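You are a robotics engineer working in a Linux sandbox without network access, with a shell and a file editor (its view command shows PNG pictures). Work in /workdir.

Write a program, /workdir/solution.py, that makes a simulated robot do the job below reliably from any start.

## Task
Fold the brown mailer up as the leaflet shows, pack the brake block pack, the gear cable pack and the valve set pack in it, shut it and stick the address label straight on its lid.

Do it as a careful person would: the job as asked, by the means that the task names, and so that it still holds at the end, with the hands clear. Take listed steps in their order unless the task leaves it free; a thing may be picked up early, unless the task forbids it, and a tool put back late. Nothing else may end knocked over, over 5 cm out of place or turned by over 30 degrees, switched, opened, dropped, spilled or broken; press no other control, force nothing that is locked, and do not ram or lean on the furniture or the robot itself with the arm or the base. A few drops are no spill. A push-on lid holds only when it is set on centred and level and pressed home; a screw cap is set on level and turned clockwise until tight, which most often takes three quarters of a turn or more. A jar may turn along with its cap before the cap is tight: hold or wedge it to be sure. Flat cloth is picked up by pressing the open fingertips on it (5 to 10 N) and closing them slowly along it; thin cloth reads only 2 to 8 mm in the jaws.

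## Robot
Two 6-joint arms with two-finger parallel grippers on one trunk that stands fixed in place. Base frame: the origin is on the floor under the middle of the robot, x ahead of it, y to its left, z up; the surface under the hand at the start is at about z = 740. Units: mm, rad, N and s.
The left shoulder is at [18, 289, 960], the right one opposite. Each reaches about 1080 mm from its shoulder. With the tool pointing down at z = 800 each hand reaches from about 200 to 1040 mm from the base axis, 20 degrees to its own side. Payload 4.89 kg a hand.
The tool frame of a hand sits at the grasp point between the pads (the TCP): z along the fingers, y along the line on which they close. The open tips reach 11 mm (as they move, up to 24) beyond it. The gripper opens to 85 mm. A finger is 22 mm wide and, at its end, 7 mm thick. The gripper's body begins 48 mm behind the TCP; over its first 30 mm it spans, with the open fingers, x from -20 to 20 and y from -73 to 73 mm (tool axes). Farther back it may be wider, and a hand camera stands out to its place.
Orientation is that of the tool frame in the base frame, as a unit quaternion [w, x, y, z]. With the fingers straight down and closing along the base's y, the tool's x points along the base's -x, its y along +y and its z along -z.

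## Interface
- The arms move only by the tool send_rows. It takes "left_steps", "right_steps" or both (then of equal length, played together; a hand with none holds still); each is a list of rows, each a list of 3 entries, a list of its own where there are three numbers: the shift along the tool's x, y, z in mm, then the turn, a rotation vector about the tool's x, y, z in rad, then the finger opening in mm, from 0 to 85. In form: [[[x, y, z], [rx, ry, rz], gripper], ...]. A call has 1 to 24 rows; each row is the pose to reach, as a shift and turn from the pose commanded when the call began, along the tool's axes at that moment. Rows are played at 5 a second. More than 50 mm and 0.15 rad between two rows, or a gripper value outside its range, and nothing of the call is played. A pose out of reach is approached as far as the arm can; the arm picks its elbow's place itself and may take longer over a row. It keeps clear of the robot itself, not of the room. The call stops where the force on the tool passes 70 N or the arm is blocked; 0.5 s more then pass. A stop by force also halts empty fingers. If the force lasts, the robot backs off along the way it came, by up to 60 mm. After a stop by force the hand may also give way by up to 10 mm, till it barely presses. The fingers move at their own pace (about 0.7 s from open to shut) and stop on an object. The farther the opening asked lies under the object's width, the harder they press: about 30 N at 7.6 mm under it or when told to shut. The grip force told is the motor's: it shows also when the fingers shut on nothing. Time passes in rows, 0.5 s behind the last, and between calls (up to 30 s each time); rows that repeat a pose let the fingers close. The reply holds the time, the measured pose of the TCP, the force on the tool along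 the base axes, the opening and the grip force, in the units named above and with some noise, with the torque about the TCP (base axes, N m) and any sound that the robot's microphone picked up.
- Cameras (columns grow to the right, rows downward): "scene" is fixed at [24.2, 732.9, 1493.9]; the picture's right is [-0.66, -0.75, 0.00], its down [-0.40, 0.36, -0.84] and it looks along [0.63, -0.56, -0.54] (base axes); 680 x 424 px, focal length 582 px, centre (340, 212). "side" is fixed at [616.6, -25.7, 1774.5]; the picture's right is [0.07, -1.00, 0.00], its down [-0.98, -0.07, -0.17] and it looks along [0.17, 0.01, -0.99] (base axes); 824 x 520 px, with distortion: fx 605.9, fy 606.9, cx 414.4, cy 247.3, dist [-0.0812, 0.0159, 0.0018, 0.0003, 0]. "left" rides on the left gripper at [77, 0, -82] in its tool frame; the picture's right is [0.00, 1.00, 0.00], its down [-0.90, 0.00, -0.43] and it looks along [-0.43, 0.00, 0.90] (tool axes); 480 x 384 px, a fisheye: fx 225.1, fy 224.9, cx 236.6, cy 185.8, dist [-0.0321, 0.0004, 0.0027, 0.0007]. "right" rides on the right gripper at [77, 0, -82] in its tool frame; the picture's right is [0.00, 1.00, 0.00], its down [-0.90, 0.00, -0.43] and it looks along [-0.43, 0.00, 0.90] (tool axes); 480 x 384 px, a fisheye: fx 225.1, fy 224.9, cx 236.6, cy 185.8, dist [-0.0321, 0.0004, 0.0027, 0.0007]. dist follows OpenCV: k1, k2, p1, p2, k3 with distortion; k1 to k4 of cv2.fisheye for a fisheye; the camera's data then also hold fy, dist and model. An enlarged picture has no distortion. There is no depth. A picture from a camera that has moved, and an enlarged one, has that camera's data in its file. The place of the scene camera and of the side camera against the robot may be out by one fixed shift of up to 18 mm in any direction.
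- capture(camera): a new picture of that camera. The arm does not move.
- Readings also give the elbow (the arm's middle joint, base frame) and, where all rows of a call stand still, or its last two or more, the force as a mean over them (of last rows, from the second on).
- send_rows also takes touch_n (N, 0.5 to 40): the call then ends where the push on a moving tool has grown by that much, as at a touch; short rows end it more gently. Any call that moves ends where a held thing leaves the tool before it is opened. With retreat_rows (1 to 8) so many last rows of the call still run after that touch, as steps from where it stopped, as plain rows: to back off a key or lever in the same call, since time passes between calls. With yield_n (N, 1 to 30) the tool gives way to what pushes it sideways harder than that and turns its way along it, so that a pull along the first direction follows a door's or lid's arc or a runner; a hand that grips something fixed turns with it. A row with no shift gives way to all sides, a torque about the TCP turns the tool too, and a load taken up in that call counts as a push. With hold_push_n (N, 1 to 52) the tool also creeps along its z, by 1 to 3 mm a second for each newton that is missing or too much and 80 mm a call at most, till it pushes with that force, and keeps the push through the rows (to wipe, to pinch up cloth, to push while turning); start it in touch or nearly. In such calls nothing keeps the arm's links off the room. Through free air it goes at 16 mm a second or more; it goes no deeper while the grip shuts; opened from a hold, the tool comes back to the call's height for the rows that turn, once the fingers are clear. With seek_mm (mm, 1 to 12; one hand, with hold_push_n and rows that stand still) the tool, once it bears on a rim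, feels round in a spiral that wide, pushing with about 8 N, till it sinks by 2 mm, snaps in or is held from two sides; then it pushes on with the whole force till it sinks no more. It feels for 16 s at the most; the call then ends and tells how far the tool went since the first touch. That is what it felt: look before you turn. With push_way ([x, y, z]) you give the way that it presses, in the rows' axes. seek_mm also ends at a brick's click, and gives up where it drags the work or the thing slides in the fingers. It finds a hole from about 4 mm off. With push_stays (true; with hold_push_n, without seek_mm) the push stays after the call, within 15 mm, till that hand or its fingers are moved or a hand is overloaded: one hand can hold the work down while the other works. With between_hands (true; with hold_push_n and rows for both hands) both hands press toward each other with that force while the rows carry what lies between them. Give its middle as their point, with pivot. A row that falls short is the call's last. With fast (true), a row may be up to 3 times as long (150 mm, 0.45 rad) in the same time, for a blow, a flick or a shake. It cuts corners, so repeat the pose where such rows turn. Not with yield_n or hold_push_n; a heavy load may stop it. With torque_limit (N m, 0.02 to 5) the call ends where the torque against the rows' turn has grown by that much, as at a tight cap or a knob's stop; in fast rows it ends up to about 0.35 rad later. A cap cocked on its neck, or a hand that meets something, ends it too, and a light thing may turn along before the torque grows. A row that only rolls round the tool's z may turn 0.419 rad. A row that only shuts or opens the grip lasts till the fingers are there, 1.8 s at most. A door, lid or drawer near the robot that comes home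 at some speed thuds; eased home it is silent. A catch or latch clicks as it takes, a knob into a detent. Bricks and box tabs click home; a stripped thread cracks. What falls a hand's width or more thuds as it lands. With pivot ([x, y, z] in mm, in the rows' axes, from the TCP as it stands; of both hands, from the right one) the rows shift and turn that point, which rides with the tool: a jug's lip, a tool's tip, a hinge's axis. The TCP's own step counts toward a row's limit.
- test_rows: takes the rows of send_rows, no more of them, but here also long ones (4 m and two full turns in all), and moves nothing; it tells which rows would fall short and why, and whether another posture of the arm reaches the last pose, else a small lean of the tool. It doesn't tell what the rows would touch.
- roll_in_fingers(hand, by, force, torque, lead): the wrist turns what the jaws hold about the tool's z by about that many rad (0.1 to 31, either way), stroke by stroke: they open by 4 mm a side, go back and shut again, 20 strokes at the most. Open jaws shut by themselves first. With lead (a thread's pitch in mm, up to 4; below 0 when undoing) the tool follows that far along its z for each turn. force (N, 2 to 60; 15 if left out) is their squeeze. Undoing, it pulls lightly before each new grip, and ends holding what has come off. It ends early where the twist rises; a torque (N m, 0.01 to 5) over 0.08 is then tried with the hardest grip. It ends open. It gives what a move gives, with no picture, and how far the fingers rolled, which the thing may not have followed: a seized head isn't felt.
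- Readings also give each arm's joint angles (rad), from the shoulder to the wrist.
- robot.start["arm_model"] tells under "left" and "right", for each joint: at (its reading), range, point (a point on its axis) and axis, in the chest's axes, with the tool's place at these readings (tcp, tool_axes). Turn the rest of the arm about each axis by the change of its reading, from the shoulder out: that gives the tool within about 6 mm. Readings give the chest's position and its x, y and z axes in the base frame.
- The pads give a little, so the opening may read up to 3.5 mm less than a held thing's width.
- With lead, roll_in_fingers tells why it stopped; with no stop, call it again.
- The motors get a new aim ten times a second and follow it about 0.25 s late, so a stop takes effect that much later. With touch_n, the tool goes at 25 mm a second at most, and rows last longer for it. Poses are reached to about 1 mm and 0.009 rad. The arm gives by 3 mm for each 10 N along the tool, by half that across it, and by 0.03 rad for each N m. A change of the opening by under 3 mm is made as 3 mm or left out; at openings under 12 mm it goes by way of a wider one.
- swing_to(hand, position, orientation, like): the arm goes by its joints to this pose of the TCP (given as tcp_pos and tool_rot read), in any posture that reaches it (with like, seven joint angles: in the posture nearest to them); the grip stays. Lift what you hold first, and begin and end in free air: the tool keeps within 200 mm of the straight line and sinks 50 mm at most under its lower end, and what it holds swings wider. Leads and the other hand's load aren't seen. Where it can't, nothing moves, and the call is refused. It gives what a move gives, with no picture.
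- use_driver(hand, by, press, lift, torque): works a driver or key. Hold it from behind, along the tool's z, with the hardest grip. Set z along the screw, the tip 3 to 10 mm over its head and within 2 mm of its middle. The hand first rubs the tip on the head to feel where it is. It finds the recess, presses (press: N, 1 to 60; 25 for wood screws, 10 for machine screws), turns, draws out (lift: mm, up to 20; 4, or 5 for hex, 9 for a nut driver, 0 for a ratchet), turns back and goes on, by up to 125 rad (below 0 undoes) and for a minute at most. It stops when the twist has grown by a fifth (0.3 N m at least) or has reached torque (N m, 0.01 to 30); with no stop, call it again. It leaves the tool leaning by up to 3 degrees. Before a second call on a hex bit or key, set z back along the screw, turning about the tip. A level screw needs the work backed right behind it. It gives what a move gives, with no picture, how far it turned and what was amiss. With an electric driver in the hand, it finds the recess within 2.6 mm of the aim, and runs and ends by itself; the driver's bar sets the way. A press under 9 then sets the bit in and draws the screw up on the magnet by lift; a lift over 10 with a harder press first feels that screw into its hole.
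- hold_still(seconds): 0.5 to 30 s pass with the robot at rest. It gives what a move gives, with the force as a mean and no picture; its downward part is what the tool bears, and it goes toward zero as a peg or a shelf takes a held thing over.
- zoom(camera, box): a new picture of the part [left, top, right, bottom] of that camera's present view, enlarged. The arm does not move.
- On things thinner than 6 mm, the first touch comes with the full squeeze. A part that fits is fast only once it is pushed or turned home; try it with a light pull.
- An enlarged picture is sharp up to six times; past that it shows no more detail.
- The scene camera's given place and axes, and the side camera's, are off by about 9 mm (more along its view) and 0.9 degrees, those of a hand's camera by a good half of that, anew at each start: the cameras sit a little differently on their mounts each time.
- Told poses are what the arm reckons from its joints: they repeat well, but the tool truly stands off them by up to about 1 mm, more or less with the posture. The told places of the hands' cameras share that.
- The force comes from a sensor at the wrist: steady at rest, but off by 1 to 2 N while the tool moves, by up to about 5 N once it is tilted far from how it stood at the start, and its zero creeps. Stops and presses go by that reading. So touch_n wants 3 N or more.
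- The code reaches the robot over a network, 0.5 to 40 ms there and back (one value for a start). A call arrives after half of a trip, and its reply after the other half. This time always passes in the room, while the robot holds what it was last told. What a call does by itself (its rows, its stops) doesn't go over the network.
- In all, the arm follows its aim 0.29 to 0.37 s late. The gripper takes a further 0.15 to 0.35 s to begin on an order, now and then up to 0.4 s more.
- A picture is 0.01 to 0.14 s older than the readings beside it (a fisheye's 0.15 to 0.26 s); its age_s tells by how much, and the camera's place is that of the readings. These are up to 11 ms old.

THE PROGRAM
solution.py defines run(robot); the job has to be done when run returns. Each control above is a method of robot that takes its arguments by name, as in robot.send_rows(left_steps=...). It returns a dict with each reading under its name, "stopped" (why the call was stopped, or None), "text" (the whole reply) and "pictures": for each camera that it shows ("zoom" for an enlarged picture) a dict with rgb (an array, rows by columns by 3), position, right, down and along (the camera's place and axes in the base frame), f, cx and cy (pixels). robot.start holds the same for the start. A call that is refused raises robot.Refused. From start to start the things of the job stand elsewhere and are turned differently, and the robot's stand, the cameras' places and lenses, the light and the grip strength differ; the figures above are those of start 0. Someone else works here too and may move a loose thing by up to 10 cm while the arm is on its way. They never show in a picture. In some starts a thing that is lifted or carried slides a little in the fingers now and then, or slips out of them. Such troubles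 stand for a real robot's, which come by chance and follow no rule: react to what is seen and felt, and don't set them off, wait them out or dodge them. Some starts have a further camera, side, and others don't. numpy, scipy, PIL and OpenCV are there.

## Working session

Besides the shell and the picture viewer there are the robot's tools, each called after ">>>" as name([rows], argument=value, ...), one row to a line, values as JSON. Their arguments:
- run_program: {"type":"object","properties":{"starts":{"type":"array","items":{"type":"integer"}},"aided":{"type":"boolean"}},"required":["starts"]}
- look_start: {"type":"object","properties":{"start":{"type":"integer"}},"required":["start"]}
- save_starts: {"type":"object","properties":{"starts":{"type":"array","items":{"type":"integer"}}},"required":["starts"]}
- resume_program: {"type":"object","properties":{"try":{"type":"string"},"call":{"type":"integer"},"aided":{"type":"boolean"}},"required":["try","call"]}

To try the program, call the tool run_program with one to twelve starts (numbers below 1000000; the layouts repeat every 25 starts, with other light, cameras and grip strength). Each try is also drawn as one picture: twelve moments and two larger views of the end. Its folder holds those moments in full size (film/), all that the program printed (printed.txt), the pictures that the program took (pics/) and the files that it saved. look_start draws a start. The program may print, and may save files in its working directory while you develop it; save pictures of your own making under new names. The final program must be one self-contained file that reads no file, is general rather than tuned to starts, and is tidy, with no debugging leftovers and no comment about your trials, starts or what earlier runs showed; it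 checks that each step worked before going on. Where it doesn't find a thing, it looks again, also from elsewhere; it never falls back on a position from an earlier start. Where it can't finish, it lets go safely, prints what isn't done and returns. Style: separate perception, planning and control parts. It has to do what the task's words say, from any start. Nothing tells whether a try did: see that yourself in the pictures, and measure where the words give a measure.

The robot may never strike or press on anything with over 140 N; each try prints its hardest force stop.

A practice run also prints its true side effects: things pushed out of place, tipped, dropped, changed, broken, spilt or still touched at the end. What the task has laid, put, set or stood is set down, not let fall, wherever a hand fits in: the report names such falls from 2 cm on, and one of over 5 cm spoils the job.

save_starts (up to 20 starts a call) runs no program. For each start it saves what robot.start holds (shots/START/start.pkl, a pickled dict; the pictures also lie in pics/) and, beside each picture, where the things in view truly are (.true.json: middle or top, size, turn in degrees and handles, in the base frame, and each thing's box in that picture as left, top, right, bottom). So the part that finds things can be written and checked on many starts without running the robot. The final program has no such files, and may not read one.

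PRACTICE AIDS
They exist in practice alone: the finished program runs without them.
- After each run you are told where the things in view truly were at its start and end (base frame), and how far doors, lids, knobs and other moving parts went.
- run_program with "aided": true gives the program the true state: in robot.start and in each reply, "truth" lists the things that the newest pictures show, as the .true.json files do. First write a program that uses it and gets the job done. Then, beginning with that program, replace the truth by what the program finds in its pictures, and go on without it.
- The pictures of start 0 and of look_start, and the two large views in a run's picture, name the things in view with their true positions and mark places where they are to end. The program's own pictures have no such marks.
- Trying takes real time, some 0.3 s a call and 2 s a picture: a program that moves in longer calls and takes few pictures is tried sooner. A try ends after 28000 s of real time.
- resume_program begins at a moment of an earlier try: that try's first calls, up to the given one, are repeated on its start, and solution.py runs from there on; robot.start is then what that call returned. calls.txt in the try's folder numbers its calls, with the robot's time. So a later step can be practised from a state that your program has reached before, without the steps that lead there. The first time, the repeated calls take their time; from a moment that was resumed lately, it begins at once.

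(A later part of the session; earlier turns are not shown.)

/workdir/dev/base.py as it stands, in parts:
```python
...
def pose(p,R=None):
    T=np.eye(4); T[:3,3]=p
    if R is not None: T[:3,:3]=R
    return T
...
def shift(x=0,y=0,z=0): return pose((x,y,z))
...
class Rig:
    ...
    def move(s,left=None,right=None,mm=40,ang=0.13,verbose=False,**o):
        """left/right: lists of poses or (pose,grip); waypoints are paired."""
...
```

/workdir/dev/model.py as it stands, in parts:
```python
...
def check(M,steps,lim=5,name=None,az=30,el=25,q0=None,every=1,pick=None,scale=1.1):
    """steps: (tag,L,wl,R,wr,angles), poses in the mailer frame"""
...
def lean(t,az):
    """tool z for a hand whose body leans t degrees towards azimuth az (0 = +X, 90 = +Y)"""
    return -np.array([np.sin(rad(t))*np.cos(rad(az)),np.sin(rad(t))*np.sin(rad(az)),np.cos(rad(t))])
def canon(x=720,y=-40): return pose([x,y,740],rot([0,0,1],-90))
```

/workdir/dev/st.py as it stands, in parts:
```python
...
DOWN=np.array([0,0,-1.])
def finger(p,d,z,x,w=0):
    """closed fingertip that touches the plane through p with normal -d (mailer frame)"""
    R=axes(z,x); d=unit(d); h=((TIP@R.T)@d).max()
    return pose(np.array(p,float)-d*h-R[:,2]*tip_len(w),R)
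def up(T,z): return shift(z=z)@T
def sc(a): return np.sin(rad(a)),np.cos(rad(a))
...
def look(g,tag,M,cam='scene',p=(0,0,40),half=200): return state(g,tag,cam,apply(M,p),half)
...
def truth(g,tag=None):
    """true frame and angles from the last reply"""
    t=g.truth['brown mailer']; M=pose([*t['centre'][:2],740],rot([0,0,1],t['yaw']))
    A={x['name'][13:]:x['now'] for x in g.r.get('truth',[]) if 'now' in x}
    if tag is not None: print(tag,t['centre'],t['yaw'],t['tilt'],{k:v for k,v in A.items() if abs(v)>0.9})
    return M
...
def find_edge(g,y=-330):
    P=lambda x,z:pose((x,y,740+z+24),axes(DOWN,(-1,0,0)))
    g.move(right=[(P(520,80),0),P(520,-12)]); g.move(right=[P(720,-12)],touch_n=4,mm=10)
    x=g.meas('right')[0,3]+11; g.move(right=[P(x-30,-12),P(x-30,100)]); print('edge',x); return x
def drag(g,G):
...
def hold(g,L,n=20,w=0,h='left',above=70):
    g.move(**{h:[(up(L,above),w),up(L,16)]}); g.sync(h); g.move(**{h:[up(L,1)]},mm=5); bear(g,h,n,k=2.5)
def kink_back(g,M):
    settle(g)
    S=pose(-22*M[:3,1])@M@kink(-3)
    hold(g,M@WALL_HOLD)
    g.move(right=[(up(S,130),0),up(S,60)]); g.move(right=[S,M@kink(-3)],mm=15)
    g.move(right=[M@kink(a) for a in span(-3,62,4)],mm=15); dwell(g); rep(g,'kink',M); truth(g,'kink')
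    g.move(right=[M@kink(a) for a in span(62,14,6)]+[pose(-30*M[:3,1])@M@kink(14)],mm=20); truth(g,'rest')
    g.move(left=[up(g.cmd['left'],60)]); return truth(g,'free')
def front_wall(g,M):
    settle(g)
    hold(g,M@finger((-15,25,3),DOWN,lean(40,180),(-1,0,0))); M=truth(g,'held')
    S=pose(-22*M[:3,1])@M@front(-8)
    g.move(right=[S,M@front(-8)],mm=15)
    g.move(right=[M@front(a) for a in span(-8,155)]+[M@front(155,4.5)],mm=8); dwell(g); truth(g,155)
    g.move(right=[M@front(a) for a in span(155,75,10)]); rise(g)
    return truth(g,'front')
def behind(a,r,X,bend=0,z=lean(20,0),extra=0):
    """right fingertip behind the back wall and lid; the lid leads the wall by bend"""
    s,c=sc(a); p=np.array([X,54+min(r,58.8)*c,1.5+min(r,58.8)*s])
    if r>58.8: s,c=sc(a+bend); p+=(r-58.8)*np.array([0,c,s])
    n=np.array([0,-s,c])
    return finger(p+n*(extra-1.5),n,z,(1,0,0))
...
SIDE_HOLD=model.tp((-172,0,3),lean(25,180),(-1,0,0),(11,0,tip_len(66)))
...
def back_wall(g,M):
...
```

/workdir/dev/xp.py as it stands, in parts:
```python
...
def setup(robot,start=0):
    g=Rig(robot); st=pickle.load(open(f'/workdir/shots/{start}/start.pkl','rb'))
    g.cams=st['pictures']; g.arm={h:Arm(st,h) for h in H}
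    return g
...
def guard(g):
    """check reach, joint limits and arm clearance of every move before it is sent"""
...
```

```bash
cd /workdir/dev; cat model.py kin.py t1.py topview.py
```

```text
"""Offline geometry: blank, hands, arms; clearances and drawing."""
from base import *
from kin import *
import cv2
from scipy.spatial import cKDTree, ConvexHull
def mir(P): return [(-x,y) for x,y in P][::-1]
PAN={}
def add(n,par,pt,ax,poly): PAN[n]=(par,pt,ax,np.array(poly,float))
add('base',None,None,None,[(-93.4,-54),(93.4,-54),(93.4,54),(-93.4,54)])
add('front wall','base',(0,-54),(-1,0,0),[(-91,-113),(91,-113),(91,-54),(-91,-54)])
add('back wall','base',(0,54),(1,0,0),[(-91,54),(91,54),(91,112.8),(-91,112.8)])
add('lid','back wall',(0,112.8),(1,0,0),[(-83,112.8),(83,112.8),(83,218),(-83,218)])
add('tuck flap','lid',(0,217.5),(1,0,0),[(-77.8,217.5),(77.8,217.5),(77.8,250),(72,264),(58,270.3),(-58,270.3),(-72,264),(-77.8,250)])
for n,s in(('right',1),('left',-1)):
    f=(lambda P:P) if s>0 else mir
    ax=(0,-s,0)
    ear=[(90,57.5),(140,57.5),(140,95.5),(116,109),(90,111.5)]
    add(n+' back ear','back wall',(90*s,0),ax,f(ear))
    add(n+' front ear','front wall',(90*s,0),ax,f([(x,-y) for x,y in ear][::-1]))
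    add(n+' outer wall','base',(93.4*s,0),ax,f([(93.4,-55.5),(152.3,-55.5),(152.3,55.5),(93.4,55.5)]))
    add(n+' wall top',n+' outer wall',(152.3*s,0),ax,f([(152.3,-51.5),(159.1,-51.5),(159.1,51.5),(152.3,51.5)]))
    add(n+' inner wall',n+' wall top',(159.1*s,0),ax,f([(159.1,-51.5),(216.8,-48.3),(216.8,48.3),(159.1,51.5)]))
    add(n+' lid wing','lid',(82.2*s,0),ax,f([(82.2,115),(97,118.5),(109,127),(120,140),(132.3,161),(132.3,194),(82.2,211)]))
def frames(A):
    F={'base':np.eye(4)}
    for n,(par,pt,ax,_) in PAN.items():
        if par: F[n]=F[par]@turn(ax,A.get(n,0),(pt[0],pt[1],1.5))
    return F
def prism(poly,z0,z1): return np.vstack([np.c_[poly,np.full(len(poly),z)] for z in(z0,z1)])
def box(x,y,z): return np.array([[a,b,c] for a in x for b in y for c in z],float)
def cyl(a,b,r,n=14):
    a=np.array(a,float);b=np.array(b,float);R=axes(b-a,[0.31,0.53,0.79]);t=np.linspace(0,2*np.pi,n,endpoint=False)
    c=r*np.c_[np.cos(t),np.sin(t),0*t]@R.T; return np.vstack([a+c,b+c])
def ex(poly,hx): return np.array([[x,y,z] for y,z in poly for x in(-hx,hx)],float)
def hand_parts(w):
    L=tip_len(w); h=w/2; P=[]
    ky=np.interp(w,[0,40,85],[57,62,66]); kz=np.interp(w,[0,40,85],[-64,-75,-90])
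    for s in(1,-1):
        m=np.array([1,s,1])
        P.append(('pad',box((-11,11),(h,h+7),(L-37.5,L))*m))
        P.append(('finger',ex([(h+6,L-6.5),(h+11,L-6.5),(h+13,L-12),(h+13,L-42),(h+6,L-42)],7.5)*m))
        P.append(('knuckle',ex([(h,L-37.5),(h+13,L-37.5),(h+32,L-44),(h+33,L-52),(h,L-52)],14)*m))
        P.append(('knuckle',ex([(h+20,L-48),(h+33,L-48),(ky+7,kz+2),(ky+2,kz-8),(ky-8,kz-4)],14)*m))
        P.append(('knuckle',ex([(h+1,L-45),(h+14,L-45),(20,-85),(6,-80)],19)*m))
        P.append(('knuckle',ex([(ky,kz+6),(ky,kz-7),(30,-92),(30,-78)],6)*m))
    P.append(('palm',ex([(-15,-48),(15,-48),(30,-60),(43,-85),(38,-102),(-38,-102),(-43,-85),(-30,-60)],20)))
    P.append(('body',cyl((0,0,-102),(0,0,-200),39)))
    P.append(('box',box((-54,-30),(-18,18),(-125,-84))))
    P.append(('cam',ex([(0,0)],0)[:0].tolist() or np.array([[x,y,z] for x,z in((68,-96),(90,-85),(101,-108),(78,-120)) for y in(-20,20)],float)))
    P.append(('cam',cyl((38,0,-126),(75,0,-110),7,6)))
    return P
def sample(V,d):
    h=ConvexHull(V); out=[]
    for t in h.simplices:
        a,b,c=V[t]; n=int(max(np.linalg.norm(a-b),np.linalg.norm(a-c),np.linalg.norm(b-c))/d)+1
        i,j=np.mgrid[0:n+1,0:n+1]; k=i+j<=n; out.append(a+np.outer(i[k]/n,b-a)+np.outer(j[k]/n,c-a))
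    P=np.vstack(out); _,u=np.unique(np.round(P/(d*.7)),axis=0,return_index=True)
    return np.vstack([P[u],V])
_c={}
def cloud(w):
    w=round(w/2)*2
    if w not in _c:
        P=[(n,sample(V,{'pad':2,'finger':2.5,'body':7}.get(n,4))) for n,V in hand_parts(w)]
        _c[w]=(np.vstack([p for _,p in P]),np.concatenate([[n]*len(p) for n,p in P]))
    return _c[w]
def arm_segs(arm,q):
    p=arm.points(q); c=arm.chain(q); T=arm.fk(q); a=c[2][:3,:3]@arm.ax[2]
    s=np.sign((p[4]-p[3])@a); a=a*s
    return [(p[1],p[2],62),(p[2]+a*130,p[2]-a*40,62),(p[2]+a*125,p[3]+a*(125+(p[2]-p[3])@a),46),(p[3]+a*(80+(p[2]-p[3])@a),p[4],46),
            (p[4]-unit(p[5]-p[4])*25,p[5],46),(p[5]-T[:3,2]*25,apply(T,(0,0,-200)),46)]
def pdist(P,poly):
    """signed distance of points to a 3 mm prism"""
    a=poly; b=np.roll(poly,-1,0); e=b-a; Q=P[:,None,:2]-a
    t=np.clip((Q*e).sum(2)/(e*e).sum(1),0,1); d=np.linalg.norm(Q-t[...,None]*e,axis=2).min(1)
    ins=(e[:,0]*Q[...,1]-e[:,1]*Q[...,0]>=0).all(1); d=np.where(ins,-d,d); dz=np.abs(P[:,2]-1.5)-1.5
    return np.where((d<0)&(dz<0),np.maximum(d,dz),np.hypot(np.maximum(d,0),np.maximum(dz,0)))
def clear(T,w,A,lim=6,skip=()):
    """hand pose in the mailer frame against the panels and the table"""
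    P,N=cloud(w); P=apply(T,P); out={}
    for n,Fm in frames(A).items():
        Q=apply(inv(Fm),P); poly=PAN[n][3]
        k=(np.abs(Q[:,2]-1.5)<lim+1.5)&(Q[:,:2]>poly.min(0)-lim).all(1)&(Q[:,:2]<poly.max(0)+lim).all(1)
        if k.any():
            d=pdist(Q[k],poly)
            for part in set(N[k][d<lim]):
                if (part,n) not in skip: out[str(part)+'/'+n]=round(float(d[N[k]==part].min()),1)
    for part in set(N[P[:,2]<lim]):
        if part not in('pad','finger'): out[str(part)+'/table']=round(float(P[N==part,2].min()),1)
    return out
def hands_gap(Ta,wa,Tb,wb):
    return float(cKDTree(apply(Ta,cloud(wa)[0])).query(apply(Tb,cloud(wb)[0][::2]))[0].min())
def segpts(S):
    return np.vstack([np.c_[np.linspace(a,b,12),np.full(12,r)] for a,b,r in S])
def arms_gap(arms,qs,ws):
    S=[segpts(arm_segs(a,q)) for a,q in zip(arms,qs)]; Ts=[a.fk(q) for a,q in zip(arms,qs)]
    d=(np.linalg.norm(S[0][:,None,:3]-S[1][None,:,:3],axis=2)-S[0][:,3:]-S[1][:,3]).min()
    for i in(0,1): d=min(d,(cKDTree(apply(Ts[i],cloud(ws[i])[0][::3])).query(S[1-i][:,:3])[0]-S[1-i][:,3]).min())
    return float(min(d,hands_gap(Ts[0],ws[0],Ts[1],ws[1])))
def solve(arm,T,q=None):
    q=arm.at if q is None else q; A=arm.fk(q); d,a=gap(A,T); ok=True
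    for t in np.linspace(0,1,int(max(d/80,a/.3))+2)[1:]: q,ok=arm.ik(blend(A,T,t),q)
    return q,ok
def draw(A,hands=(),az=20,el=30,scale=1.3,size=(520,440),ctr=(0,20,80),extra=()):
    obj=[(apply(Fm,prism(PAN[n][3],0,3)),(110,160,205)) for n,Fm in frames(A).items()]
    for i,(T,w) in enumerate(hands): obj+=[(apply(T,V),((190,130,110),(110,120,200))[i%2]) for n,V in hand_parts(w)]
    obj+=list(extra)
    f=np.array([-np.sin(rad(az))*np.cos(rad(el)),np.cos(rad(az))*np.cos(rad(el)),-np.sin(rad(el))]); r=unit(np.cross(f,[0,0,1])); d=np.cross(f,r)
    W,Hh=size; im=np.full((Hh,W,3),255,np.uint8); zb=np.full((Hh,W),1e9); yy,xx=np.mgrid[0:Hh,0:W]
    for V,col in obj:
        Q=(V-ctr)@np.c_[r,d,f]*scale+[W/2,Hh/2,0]; h=ConvexHull(Q)
        for t,e in zip(h.simplices,h.equations):
            if e[2]>-1e-3: continue
            m=np.zeros((Hh,W),np.uint8); cv2.fillConvexPoly(m,np.round(Q[t,:2]).astype(np.int32),1); k=np.nonzero(m)
            z=-(e[3]+e[0]*k[1]+e[1]*k[0])/e[2]; z=np.clip(z,Q[t,2].min(),Q[t,2].max()); u=z<zb[k]; k=(k[0][u],k[1][u]); zb[k]=z[u]
            im[k]=np.array(col)*(0.55+0.45*abs(e[:3]@unit([.35,.6,.7])))
    return im
def sheet(ims,name,cols=3):
    ims=list(ims)
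    while len(ims)%cols: ims.append(255+0*ims[0])
    cv2.imwrite('/workdir/pics/'+name+'.png',np.vstack([np.hstack(ims[i:i+cols]) for i in range(0,len(ims),cols)]))
_st=pickle.load(open('/workdir/shots/0/start.pkl','rb')); ARMS=[Arm(_st,h) for h in H]
def check(M,steps,lim=5,name=None,az=30,el=25,q0=None,every=1,pick=None,scale=1.1):
    """steps: (tag,L,wl,R,wr,angles), poses in the mailer frame"""
    q=q0 or [None,None]; ims=[]
    for i,(tag,L,wl,R,wr,A) in enumerate(steps):
        o=[]; Ts=(L,R); ws=(wl,wr)
        for k in(0,1):
            if Ts[k] is None: continue
            q[k],ok=solve(ARMS[k],M@Ts[k],q[k]); m=ARMS[k].margin(q[k])
            o.append('LR'[k]+('' if ok else ' NOIK')+' m%.2f(j%d) w%.2f'%(m.min(),m.argmin()+1,q[k][4])+' '+str(clear(Ts[k],ws[k],A,lim)).replace("'",''))
        if L is not None and R is not None: o.append('gap %.0f'%arms_gap(ARMS,q,ws))
        if i%every==0: print(tag,' | '.join(o))
        if name and (pick is None or i in pick): ims.append(draw(A,[(T,w) for T,w in zip(Ts,ws) if T is not None],az=az,el=el,scale=scale,size=(440,380)))
    if name: sheet(ims,name)
    return q
def tp(p,z,x,off=(0,0,24)):
    R=axes(z,x); return pose(np.array(p,float)-R@np.array(off,float),R)
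def lean(t,az):
    """tool z for a hand whose body leans t degrees towards azimuth az (0 = +X, 90 = +Y)"""
    return -np.array([np.sin(rad(t))*np.cos(rad(az)),np.sin(rad(t))*np.sin(rad(az)),np.cos(rad(t))])
def canon(x=720,y=-40): return pose([x,y,740],rot([0,0,1],-90))
from base import *
import pickle
class Arm:
    def __init__(s,start,h):
        m=start['arm_model'][h]; k=[0,1,3,4,5,6]
        C=pose(start['chest position'],np.array(start['chest axes']).T)
        s.at=np.array(m['at'])[k]; s.range=np.array(m['range'])[k]
        s.pt=apply(C,np.array(m['point'])[k]); s.ax=np.array([unit(C[:3,:3]@np.array(m['axis'][i])) for i in k])
        A=np.array(m['tool_axes'])
        s.T0=C@pose(m['tcp'],axes(A[2],A[0]))
        s.K=[np.array([[0,-a[2],a[1]],[a[2],0,-a[0]],[-a[1],a[0],0]]) for a in s.ax]
    def chain(s,q):
        T=np.eye(4); out=[]
        for i in range(6):
            d=q[i]-s.at[i]; K=s.K[i]; R=np.eye(3)+np.sin(d)*K+(1-np.cos(d))*K@K
            T=T@pose(s.pt[i]-R@s.pt[i],R); out.append(T)
        return out
    def fk(s,q): return s.chain(q)[-1]@s.T0
    def points(s,q):
        c=s.chain(q); return np.array([apply(c[i],s.pt[i]) for i in range(6)])
    def ik(s,T,q):
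        q=np.array(q,float)
        for it in range(60):
            c=s.chain(q); F=c[-1]@s.T0
            e=np.r_[(T[:3,3]-F[:3,3])/300,Rot.from_matrix(T[:3,:3]@F[:3,:3].T).as_rotvec()]
            if np.abs(e).max()<2e-4: return q,True
            J=np.zeros((6,6))
            for i in range(6):
                a=c[i][:3,:3]@s.ax[i]; J[:3,i]=np.cross(a,F[:3,3]-apply(c[i],s.pt[i]))/300; J[3:,i]=a
            d=J.T@np.linalg.solve(J@J.T+1e-4*np.eye(6),e); q+=d*min(1,0.3/np.abs(d).max())
        return q,False
    def margin(s,q): return np.minimum(q-s.range[:,0],s.range[:,1]-q)
def joints(r,h): return np.array(r[h+'_joint angles'])[[0,1,3,4,5,6]]
if __name__=='__main__':
    st=pickle.load(open('/workdir/shots/0/start.pkl','rb'))
    np.set_printoptions(precision=3)
    a=Arm(st,'right'); print(a.fk([-0.145, 0.628, 1.941, 3.143, 0.96, -3.061]))
    a=Arm(st,'left'); print(a.fk([0.421, 1.002, 1.018, 2.019, 1.567, 0.421]))
    a=Arm(st,'right')
    for x in ([0,0,1],[1,0,0],[-1,0,0],[0,0,-1]):
        T=pose([700,-30,1150],axes([0,1,0],x)); q=a.at
        for t in np.linspace(0,1,20): q,ok=a.ik(blend(a.T0,T,t),q)
        print(x,q,ok,a.margin(q).min())
from st import *
from model import check,canon
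import model
A=lambda a,b:{'front wall':90,'back wall':a,'lid':b,'left front ear':-30,'right front ear':-30}
S=[]
for a in (25,55,82): S.append((a,BASE_HOLD,0,wing(a),0,A(a,10)))
for a in (40,90,110,124): S.append((a,SIDE_HOLD,66,wing(a),0,A(a,10)))
for k in (.3,.6,1): S.append((k,SIDE_HOLD,66,slide(k),0,A(124+14*k,10*(1-k))))
E={'left back ear':-58,'right back ear':-58}
S.append((155,SIDE_HOLD,66,squash(155),0,{**A(155,-8),**E}))
for a in (35,76): S.append((a,recline(a),0,squash(155),0,{**A(155,25-a),**E}))
check(canon(760,-20),S,name='t',pick=(0,2,6,9,10,12),az=60)
for a in (30,62):
    T=turn((-1,0,0),a,(0,54,1.5)); I=inv(T)
    print(a,model.clear(I@WALL_HOLD,0,{'back wall':a},15),model.clear(I@kink(a),0,{'back wall':a}))
    check(canon(760,-20),[(a,WALL_HOLD,0,kink(a),0,{})])
from base import *
import pickle,cv2,sys
def project(c,P):
    d=np.asarray(P,float)-np.array(c['position']); X=d@np.array(c['right']);Y=d@np.array(c['down']);Z=d@np.array(c['along'])
    x,y=X/Z,Y/Z; k=c.get('dist')
    if k is not None and 'fish' in str(c.get('model')):
        r=np.hypot(X,Y); t=np.arctan2(r,Z); s=t*(1+k[0]*t**2+k[1]*t**4+k[2]*t**6+k[3]*t**8)/np.maximum(r,1e-9); x,y=X*s,Y*s
    elif k is not None:
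        r2=x*x+y*y; s=1+k[0]*r2+k[1]*r2**2; x,y=x*s+2*k[2]*x*y+k[3]*(r2+2*x*x),y*s+k[2]*(r2+2*y*y)+2*k[3]*x*y
    return np.stack([c['cx']+c['f']*x,c['cy']+c.get('fy',c['f'])*y],-1)
def top(c,x=(520,1200),y=(-700,700),z=740,s=4):
    X,Y=np.meshgrid(np.arange(x[1],x[0],-s),np.arange(y[1],y[0],-s),indexing='ij')
    uv=project(c,np.stack([X,Y,0*X+z],-1)).astype(np.float32)
    return cv2.remap(c['rgb'],uv[...,0],uv[...,1],cv2.INTER_LINEAR)
if __name__=='__main__':
    ims=[]
    for i in range(25):
        st=pickle.load(open(f'/workdir/shots/{i}/start.pkl','rb')); im=top(st['pictures']['side'])[...,::-1].copy()
        cv2.line(im,(0,145),(350,145),(0,0,255),1); cv2.line(im,(175,0),(175,170),(0,0,255),1); cv2.putText(im,str(i),(3,14),0,0.5,(0,255,255),1); ims.append(im)
    cv2.imwrite('/workdir/pics/tops.png',np.vstack([np.hstack(ims[i:i+5]) for i in range(0,25,5)]))
```

```bash
cd /workdir; cat > solution.py <<'E'
import sys,os,time
sys.path.insert(0,'/workdir/dev')
from st import *
def run(robot):
    g=guard(setup(robot)); M=truth(g,'start')
    e=find_edge(g); M=drag(g,model.canon(e+72,-20))
    look(g,'look',M,'side',half=260)
    M=kink_back(g,M); M=front_wall(g,M); back_wall(g,M)
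E
```

```text
(no output)
```

>>> run_program(starts=[0], aided=true)

```text
start 0: the program ran to its end; ended at 142 s after 53 calls; force stops 0; side effects: order box back is still touched; picture: runs/028_start0/film.png
truly, at the start (base frame, mm): brown mailer middle [746.0, -34.0, 741.0], turned -92.0 degrees; brake block pack middle [907.0, -231.0, 749.0], turned -174.0 degrees; brown mailer inside top [750.0, -35.0, 743.0], turned -92.0 degrees; gear cable pack middle [697.0, -347.0, 748.0], turned 96.0 degrees; valve set pack middle [807.0, -354.0, 748.0], turned -116.0 degrees; address label middle [879.0, 333.0, 800.0], turned -57.0 degrees; brown mailer left front ear middle [668.0, 82.0, 741.0], turned to -0.0 degrees (shut 90.0, open 0.0); brown mailer front wall middle [663.0, -32.0, 741.0], turned to 0.0 degrees (shut 90.0, open 0.0); brown mailer left outer wall middle [750.0, 89.0, 741.0], turned to -0.0 degrees (shut 90.0, open 0.0); brown mailer left wall top middle [751.0, 121.0, 741.0], turned to 0.0 degrees (shut 90.0, open 0.0); brown mailer left inner wall middle [752.0, 154.0, 741.0], turned to 0.0 degrees (shut 90.0, open 0.0); brown mailer left back ear middle [832.0, 77.0, 741.0], turned to 0.0 degrees (shut 90.0, open 0.0); brown mailer right front ear middle [660.0, -145.0, 741.0], turned to -0.0 degrees (shut 90.0, open 0.0); brown mailer back wall middle [830.0, -37.0, 741.0], turned to -0.0 degrees (shut 90.0, open 0.0); brown mailer right outer wall middle [742.0, -157.0, 741.0], turned to -0.0 degrees (shut 90.0, open 0.0); brown mailer right inner wall middle [740.0, -222.0, 741.0], turned to 0.0 degrees (shut 90.0, open 0.0)
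truly, at the end (base frame, mm): brown mailer middle [664.0, -20.0, 741.0], turned -89.0 degrees; brake block pack middle [907.0, -231.0, 749.0], turned -174.0 degrees; brown mailer inside top [668.0, -20.0, 743.0], turned -89.0 degrees; gear cable pack middle [697.0, -347.0, 748.0], turned 96.0 degrees; valve set pack middle [807.0, -354.0, 748.0], turned -116.0 degrees; address label middle [879.0, 333.0, 800.0], turned -57.0 degrees; brown mailer back wall middle [692.0, -19.0, 755.0], turned to 153.1 degrees (shut 90.0, open 0.0); brown mailer right back ear middle [704.0, -125.0, 770.0], turned to -47.0 degrees (shut 90.0, open 0.0); brown mailer lid middle [631.0, -21.0, 808.0], turned to -21.7 degrees (shut 90.0, open 0.0); brown mailer right lid wing middle [633.0, -125.0, 808.0], turned to 0.6 degrees (shut 90.0, open 0.0); brown mailer front wall middle [607.0, -22.0, 771.0], turned to 84.3 degrees (shut 90.0, open 0.0); brown mailer right outer wall middle [667.0, -143.0, 742.0], turned to 0.0 degrees (shut 90.0, open 0.0); brown mailer tuck flap middle [580.0, -22.0, 867.0], turned to -1.4 degrees (shut 90.0, open 0.0); brown mailer right front ear middle [600.0, -133.0, 768.0], turned to -24.7 degrees (shut 90.0, open 0.0); brown mailer right wall top middle [668.0, -176.0, 742.0], turned to 0.4 degrees (shut 90.0, open 0.0); brown mailer left back ear middle [698.0, 87.0, 770.0], turned to -47.0 degrees (shut 90.0, open 0.0)
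truly, parts that move: brown mailer left front ear turns from 90 (shut) to 0 (open) degrees: -0 at the start, -50.8 to 0.1 on the way, -24.7 at the end; brown mailer front wall turns from 90 (shut) to 0 (open) degrees: 0 at the start, 0 to 152.7 on the way, 84.3 at the end; brown mailer left outer wall turns from 90 (shut) to 0 (open) degrees: -0 at the start, -0 to 0.9 on the way, -0 at the end; brown mailer left wall top turns from 90 (shut) to 0 (open) degrees: 0 at the start, -0.9 to 0.6 on the way, -0.8 at the end; brown mailer left inner wall turns from 90 (shut) to 0 (open) degrees: 0 at the start, 0 to 1 on the way, 0.9 at the end; brown mailer left back ear turns from 90 (shut) to 0 (open) degrees: 0 at the start, -47 to 0.1 on the way, -47 at the end; brown mailer right front ear turns from 90 (shut) to 0 (open) degrees: -0 at the start, -50.8 to -0 on the way, -24.7 at the end; brown mailer back wall turns from 90 (shut) to 0 (open) degrees: -0 at the start, -0 to 153.1 on the way, 153.1 at the end

kink l[ 9.9 88.3  6. ] F[-1.8 -4.8 18.9] r[ 38.  -31.  132.2] F[ 0.7 -0.7 -0. ]
kink [690.0, -19.0, 789.0] -90.0 60 {'back wall': 59.8, 'front wall': 4.6}
rest [670.0, -19.0, 768.0] -90.0 29 {'back wall': 28.2, 'front wall': 1.4}
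free [669.0, -19.0, 767.0] -90.0 28 {'back wall': 27.9, 'front wall': 1.3}
bear left [-5.9, 1.8, 18.8] 2
held [662.0, -19.0, 741.0] -90.0 0 {'back wall': 27.2, 'front wall': 1.2}
155 [665.0, -20.0, 741.0] -88.0 0 {'front wall': 152.7, 'back wall': 26.9, 'right front ear': -50.8, 'left front ear': -50.8}
front [664.0, -20.0, 741.0] -88.0 0 {'front wall': 86.9, 'right front ear': -24.8, 'back wall': 26.8, 'left front ear': -24.8}
bear left [-5.4, 1.0, 18.3] 2
held [665.0, -20.0, 741.0] -88.0 0 {'front wall': 86.9, 'back wall': 26.8, 'left front ear': -24.8, 'right front ear': -24.8}
82 l[ 10.  -19.    4.9] F[-2.3 -3.4 17.9] r[ 97.   73.6 135.2] F[ 0.1  2.2 -0.1]
82 [665.0, -20.0, 741.0] -88.0 0 {'front wall': 86.8, 'right lid wing': 2.1, 'back wall': 82.9, 'lid': 7.6, 'left front ear': -24.8, 'right front ear': -24.8}
rest [665.0, -20.0, 741.0] -88.0 0 {'front wall': 86.8, 'right lid wing': 1.4, 'back wall': 40.8, 'left front ear': -24.8, 'right front ear': -24.8}
bear left [-4.4, -0.5, 21.6] 2
124 l[-161.8   -0.1    7.1] F[ 0.1 -4.4 21.5] r[ 96.6 -25.2 109.3] F[-0.   1.5  1.6]
124 [665.0, -20.0, 742.0] -88.0 0 {'left inner wall': 1.0, 'right lid wing': 3.7, 'left front ear': -24.8, 'right front ear': -24.8, 'lid': 5.9}
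slid l[-161.8    0.2    7. ] F[-0.8 -5.1 21.7] r[36.6 22.2 40. ] F[0.2 1.7 4.4]
slid [665.0, -20.0, 741.0] -88.0 0 {'back wall': 135.3, 'lid': 1.6, 'left front ear': -24.8, 'right lid wing': 1.5}
155 l[-161.8    0.3    7.1] F[-0.9 -4.9 21. ] r[36.3 14.1 29.8] F[-0.   6.1 18.6]
155 [664.0, -20.0, 741.0] -88.0 0 {'back wall': 149.4, 'left back ear': -30.7, 'right back ear': -30.7, 'lid': 1.5, 'left front ear': -24.7, 'right lid wing': 1.5}
let go [664.0, -20.0, 741.0] -88.0 0 {'back wall': 152.0, 'right back ear': -42.8, 'front wall': 84.8, 'right front ear': -24.7, 'left back ear': -42.8}
reclined l[-25.1 -49.2 162.9] F[-1.3 -1.8 -0.4] r[36.2 13.4 28.3] F[ 0.8  2.6 14.3]
reclined [664.0, -20.0, 741.0] -89.0 0 {'tuck flap': -4.6, 'back wall': 151.3, 'lid': -44.6, 'right back ear': -42.4, 'front wall': 84.3, 'right front ear': -24.7}
left off [664.0, -20.0, 741.0] -89.0 0 {'back wall': 153.1, 'right back ear': -47.0, 'lid': -21.7, 'front wall': 84.3, 'tuck flap': -1.4, 'right front ear': -24.7, 'left back ear': -47.0}
```

View /workdir/runs/028_start0/film.png

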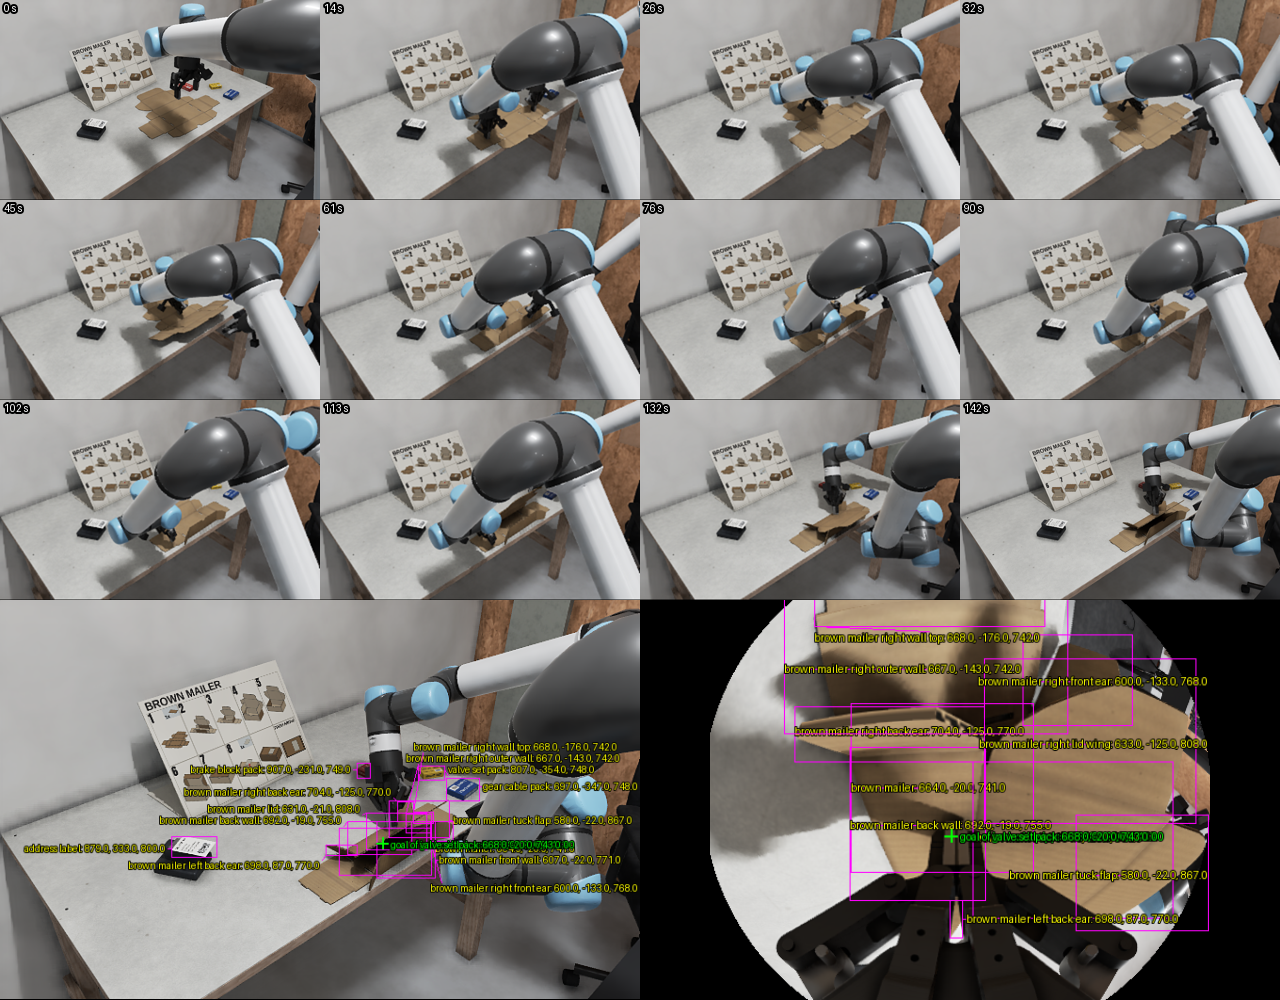

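```bash
cd /workdir; tail -8 runs/028_start0/calls.txt | cut -c1-150; ls runs/028_start0/film; cat shots/0/pics/000_side.true.json | python3 -c "
import json,sys
d=json.load(sys.stdin); d=d.get('things',d) if isinstance(d,dict) else d
for t in d[:8]: print(t)"
```

```text
46 115.3 s send_rows
47 119.7 s send_rows
48 122.3 s send_rows
49 125.8 s hold_still
50 131.5 s send_rows
51 136.1 s send_rows
52 139.6 s hold_still
53 142.5 s send_rows
00_0s.png
01_14s.png
02_26s.png
03_32s.png
04_45s.png
05_61s.png
06_76s.png
07_90s.png
08_102s.png
09_113s.png
10_132s.png
11_142s.png
{'name': 'brown mailer', 'centre': [746.0, -34.0, 741.0], 'size': [186.0, 108.0, 3.0], 'yaw': -92.0, 'tilt': 0, 'foot_top_z': [740.0, 743.0], 'box': [368, 242, 485, 319]}
{'name': 'brake block pack', 'centre': [907.0, -231.0, 749.0], 'size': [78.0, 42.0, 18.0], 'yaw': -174.0, 'tilt': 0, 'foot_top_z': [740.0, 758.0], 'box': [533, 173, 562, 219]}
{'name': 'brown mailer inside', 'top': [750.0, -35.0, 743.0], 'size': [142.0, 81.0], 'yaw': -92.0}
{'name': 'gear cable pack', 'centre': [697.0, -347.0, 748.0], 'size': [75.0, 52.0, 16.0], 'yaw': 96.0, 'tilt': 0, 'foot_top_z': [740.0, 756.0], 'box': [586, 307, 635, 340]}
{'name': 'valve set pack', 'centre': [807.0, -354.0, 748.0], 'size': [60.0, 36.0, 17.0], 'yaw': -116.0, 'tilt': 0, 'foot_top_z': [740.0, 757.0], 'box': [595, 240, 638, 277]}
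{'name': 'address label', 'centre': [879.0, 333.0, 800.0], 'size': [50.0, 76.0, 0.0], 'yaw': -57.0, 'tilt': 0, 'foot_top_z': [800.0, 801.0], 'box': [191, 152, 237, 205]}
{'name': 'brown mailer left front ear', 'centre': [668.0, 82.0, 741.0], 'handles': [[672.0, 100.0, 741.0]], 'moves': 'turns', 'axis': [1.0, -0.03, 0.0], 'pivot': [665.0, 58.0, 741.0], 'now': -0.0, 'shut_open': [90.0, 0.0], 'box': [339, 305, 370, 340]}
{'name': 'brown mailer front wall', 'centre': [663.0, -32.0, 741.0], 'moves': 'turns', 'axis': [0.03, 1.0, 0.0], 'pivot': [692.0, -33.0, 741.0], 'now': 0.0, 'shut_open': [90.0, 0.0], 'box': [366, 306, 478, 353]}
```

```bash
cd /workdir; ls pics runs/002_start0/pics runs/004_start4/pics
```

```text
pics:
hand.png
outline.png
survey_0.png
survey_18.png
survey_9.png
t.png
tops.png

runs/002_start0/pics:
000_left.json
000_left.png
000_right.json
000_right.png
000_scene.json
000_scene.png
000_side.json
000_side.png
001_zoom.json
001_zoom.png
002_zoom.json
002_zoom.png
003_zoom.json
003_zoom.png
004_zoom.json
004_zoom.png
005_zoom.json
005_zoom.png
006_zoom.json
006_zoom.png
007_zoom.json
007_zoom.png
008_zoom.json
008_zoom.png
009_zoom.json
009_zoom.png
010_zoom.json
010_zoom.png
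011_zoom.json
011_zoom.png

runs/004_start4/pics:
000_left.json
000_left.png
000_right.json
000_right.png
000_scene.json
000_scene.png
000_side.json
000_side.png
```

```bash
cd /workdir; python3 -c "
import cv2,numpy as np
ims=[cv2.imread(f'runs/002_start0/pics/{i:03d}_zoom.png') for i in range(1,12)]
print([i.shape for i in ims])
t=[cv2.resize(i,(260,180)) for i in ims]+[np.zeros((180,260,3),np.uint8)]
cv2.imwrite('pics/t.png',np.vstack([np.hstack(t[i:i+4]) for i in (0,4,8)]))"
```

```text
[(424, 680, 3), (424, 680, 3), (424, 680, 3), (424, 680, 3), (424, 680, 3), (517, 824, 3), (517, 824, 3), (517, 824, 3), (517, 824, 3), (424, 680, 3), (424, 680, 3)]
```

View /workdir/pics/t.png

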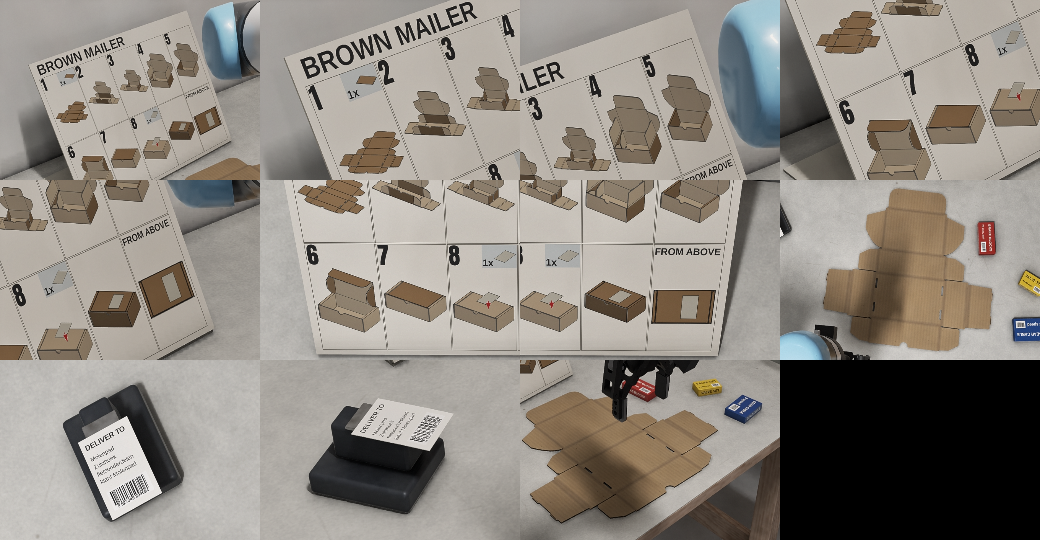

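View /workdir/runs/002_start0/pics/006_zoom.png

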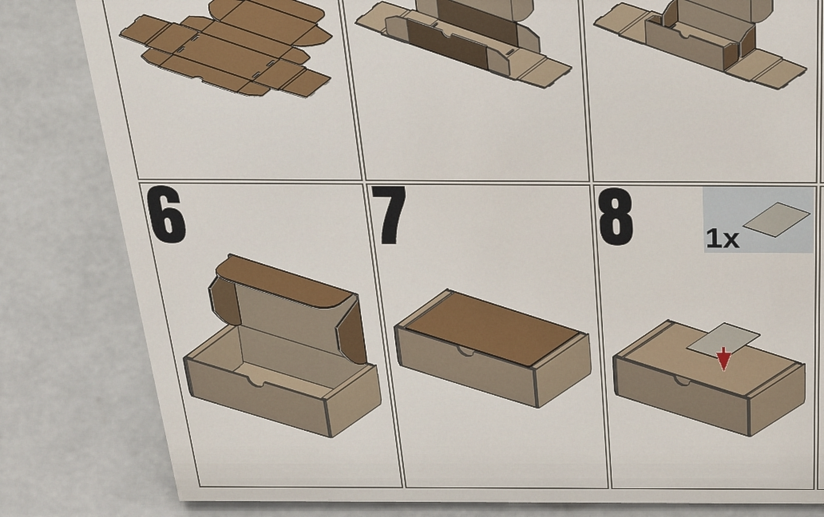

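```bash
cd /workdir/dev; cat >> st.py <<'E'
# ---- ears and sides; written for the right side, mirrored for the left
def mirror(T,s):
    if s>0: return T
    S=np.diag([-1.,1,1,1]); return S@T@np.diag([1.,-1,1,1])
def hands(s): return ('right','left') if s>0 else ('left','right')
def release(k):
    a=155-65*min(k,1); return shift(y=70*max(0,k-1),x=40*max(0,k-1))@behind(a,48-20*min(k,1),37,z=lean(35+5*min(k,1),55))
def release_back(g,M):
    g.move(left=[up(g.cmd['left'],40)]); hold(g,M@SIDE_HOLD,20,66,above=110)
    g.move(right=[M@release(k) for k in np.linspace(0,2,16)],mm=15); truth(g,'released')
    g.move(right=[up(pose(120*M[:3,0])@g.cmd['right'],60)],left=[up(g.cmd['left'],110)]); return truth(g,'back')
IN_HOLD=finger((-30,-6,3),DOWN,lean(22,195),(-1,0,0))
def ear(a,f,r=35,z=20):
    """f=1 back ear, -1 front ear"""
    s,c=sc(a); u=np.array([c,-f*s,0]); n=np.array([-s,-f*c,0])
    t=lean(38,np.interp(a,[20,110],[0,-45])) if f>0 else lean(22,np.interp(a,[20,110],[-15,10]))
    p=np.array([90,54*f,z])+r*u-1.5*n
    T=finger(p,n,t,(1,0,0))
    return T
E
cat > t1.py <<'E'
from st import *
from model import check,canon
import model
A0={'front wall':87,'back wall':88,'lid':-22,'left front ear':-25,'right front ear':-25,'left back ear':-25,'right back ear':-25}
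S=[]
for k in (0,.5,1,1.5,2): S.append((k,SIDE_HOLD,66,release(k),0,{**A0,'back wall':155-65*min(k,1)}))
for a in (-35,0,45,90,135): S.append((a,IN_HOLD,0,ear(a,1),0,{**A0,'right back ear':a}))
for a in (-35,0,45,90,135): S.append((a,IN_HOLD,0,ear(a,-1),0,{**A0,'right back ear':90,'right front ear':a}))
check(canon(730,-20),S,name='t',pick=(2,5,7,9,12,14),az=40)
E
python3 t1.py
```

```text
0 L m1.16(j2) w1.14 {pad/left inner wall: 0.0} | R m0.74(j3) w1.15 {pad/back wall: -0.3, pad/lid: 3.1} | gap 180
0.5 L m1.16(j2) w1.14 {pad/left inner wall: 0.0} | R m0.48(j3) w1.13 {pad/back wall: -1.3, finger/back wall: 3.6} | gap 181
1 L m1.16(j2) w1.14 {pad/left inner wall: 0.0} | R NOIK m0.19(j3) w1.11 {pad/back wall: -0.9, finger/back wall: -0.0, palm/lid: -1.5, knuckle/lid: -1.5, palm/right lid wing: -1.5, knuckle/right lid wing: 0.3} | gap 182
1.5 L m1.16(j2) w1.14 {pad/left inner wall: 0.0} | R NOIK m0.19(j3) w1.13 {knuckle/right lid wing: 4.3} | gap 205
2 L m1.16(j2) w1.14 {pad/left inner wall: 0.0} | R NOIK m0.19(j3) w1.14 {} | gap 227
-35 L m1.12(j2) w1.24 {pad/base: -0.3, knuckle/front wall: -1.5} | R m1.00(j2) w0.91 {pad/right back ear: -1.3, finger/right back ear: -1.5, box/right lid wing: 2.6} | gap 146
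0 L m1.12(j2) w1.24 {pad/base: -0.3, knuckle/front wall: -1.5} | R m1.05(j2) w0.91 {pad/right back ear: 4.4, finger/right back ear: -1.4} | gap 150
45 L m1.12(j2) w1.24 {pad/base: -0.3, knuckle/front wall: -1.5} | R m1.13(j2) w0.92 {pad/right back ear: -1.5, finger/right back ear: -0.6} | gap 138
90 L m1.12(j2) w1.24 {pad/base: -0.3, knuckle/front wall: -1.5} | R m1.08(j3) w1.06 {pad/right back ear: -0.0} | gap 112
135 L m1.12(j2) w1.24 {pad/base: -0.3, knuckle/front wall: -1.5} | R m1.09(j3) w1.19 {knuckle/front wall: -0.2, pad/right back ear: -1.2, finger/right back ear: 2.1, knuckle/right front ear: -1.2} | gap 83
-35 L m1.12(j2) w1.24 {pad/base: -0.3, knuckle/front wall: -1.5} | R m0.96(j3) w1.21 {pad/right front ear: -0.5, finger/right front ear: -1.5} | gap 126
0 L m1.12(j2) w1.24 {pad/base: -0.3, knuckle/front wall: -1.5} | R m1.01(j3) w1.21 {pad/right front ear: 3.9, finger/right front ear: -1.5} | gap 136
45 L m1.12(j2) w1.24 {pad/base: -0.3, knuckle/front wall: -1.5} | R m1.13(j3) w1.20 {pad/right front ear: -1.5, finger/right front ear: -1.0} | gap 133
90 L m1.12(j2) w1.24 {pad/base: -0.3, knuckle/front wall: -1.5} | R m1.21(j2) w1.19 {pad/right front ear: 0.0} | gap 111
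135 L m1.12(j2) w1.24 {pad/base: -0.3, knuckle/front wall: -1.5} | R m1.19(j2) w1.19 {pad/right front ear: -0.6, finger/right front ear: 1.0} | gap 83
```

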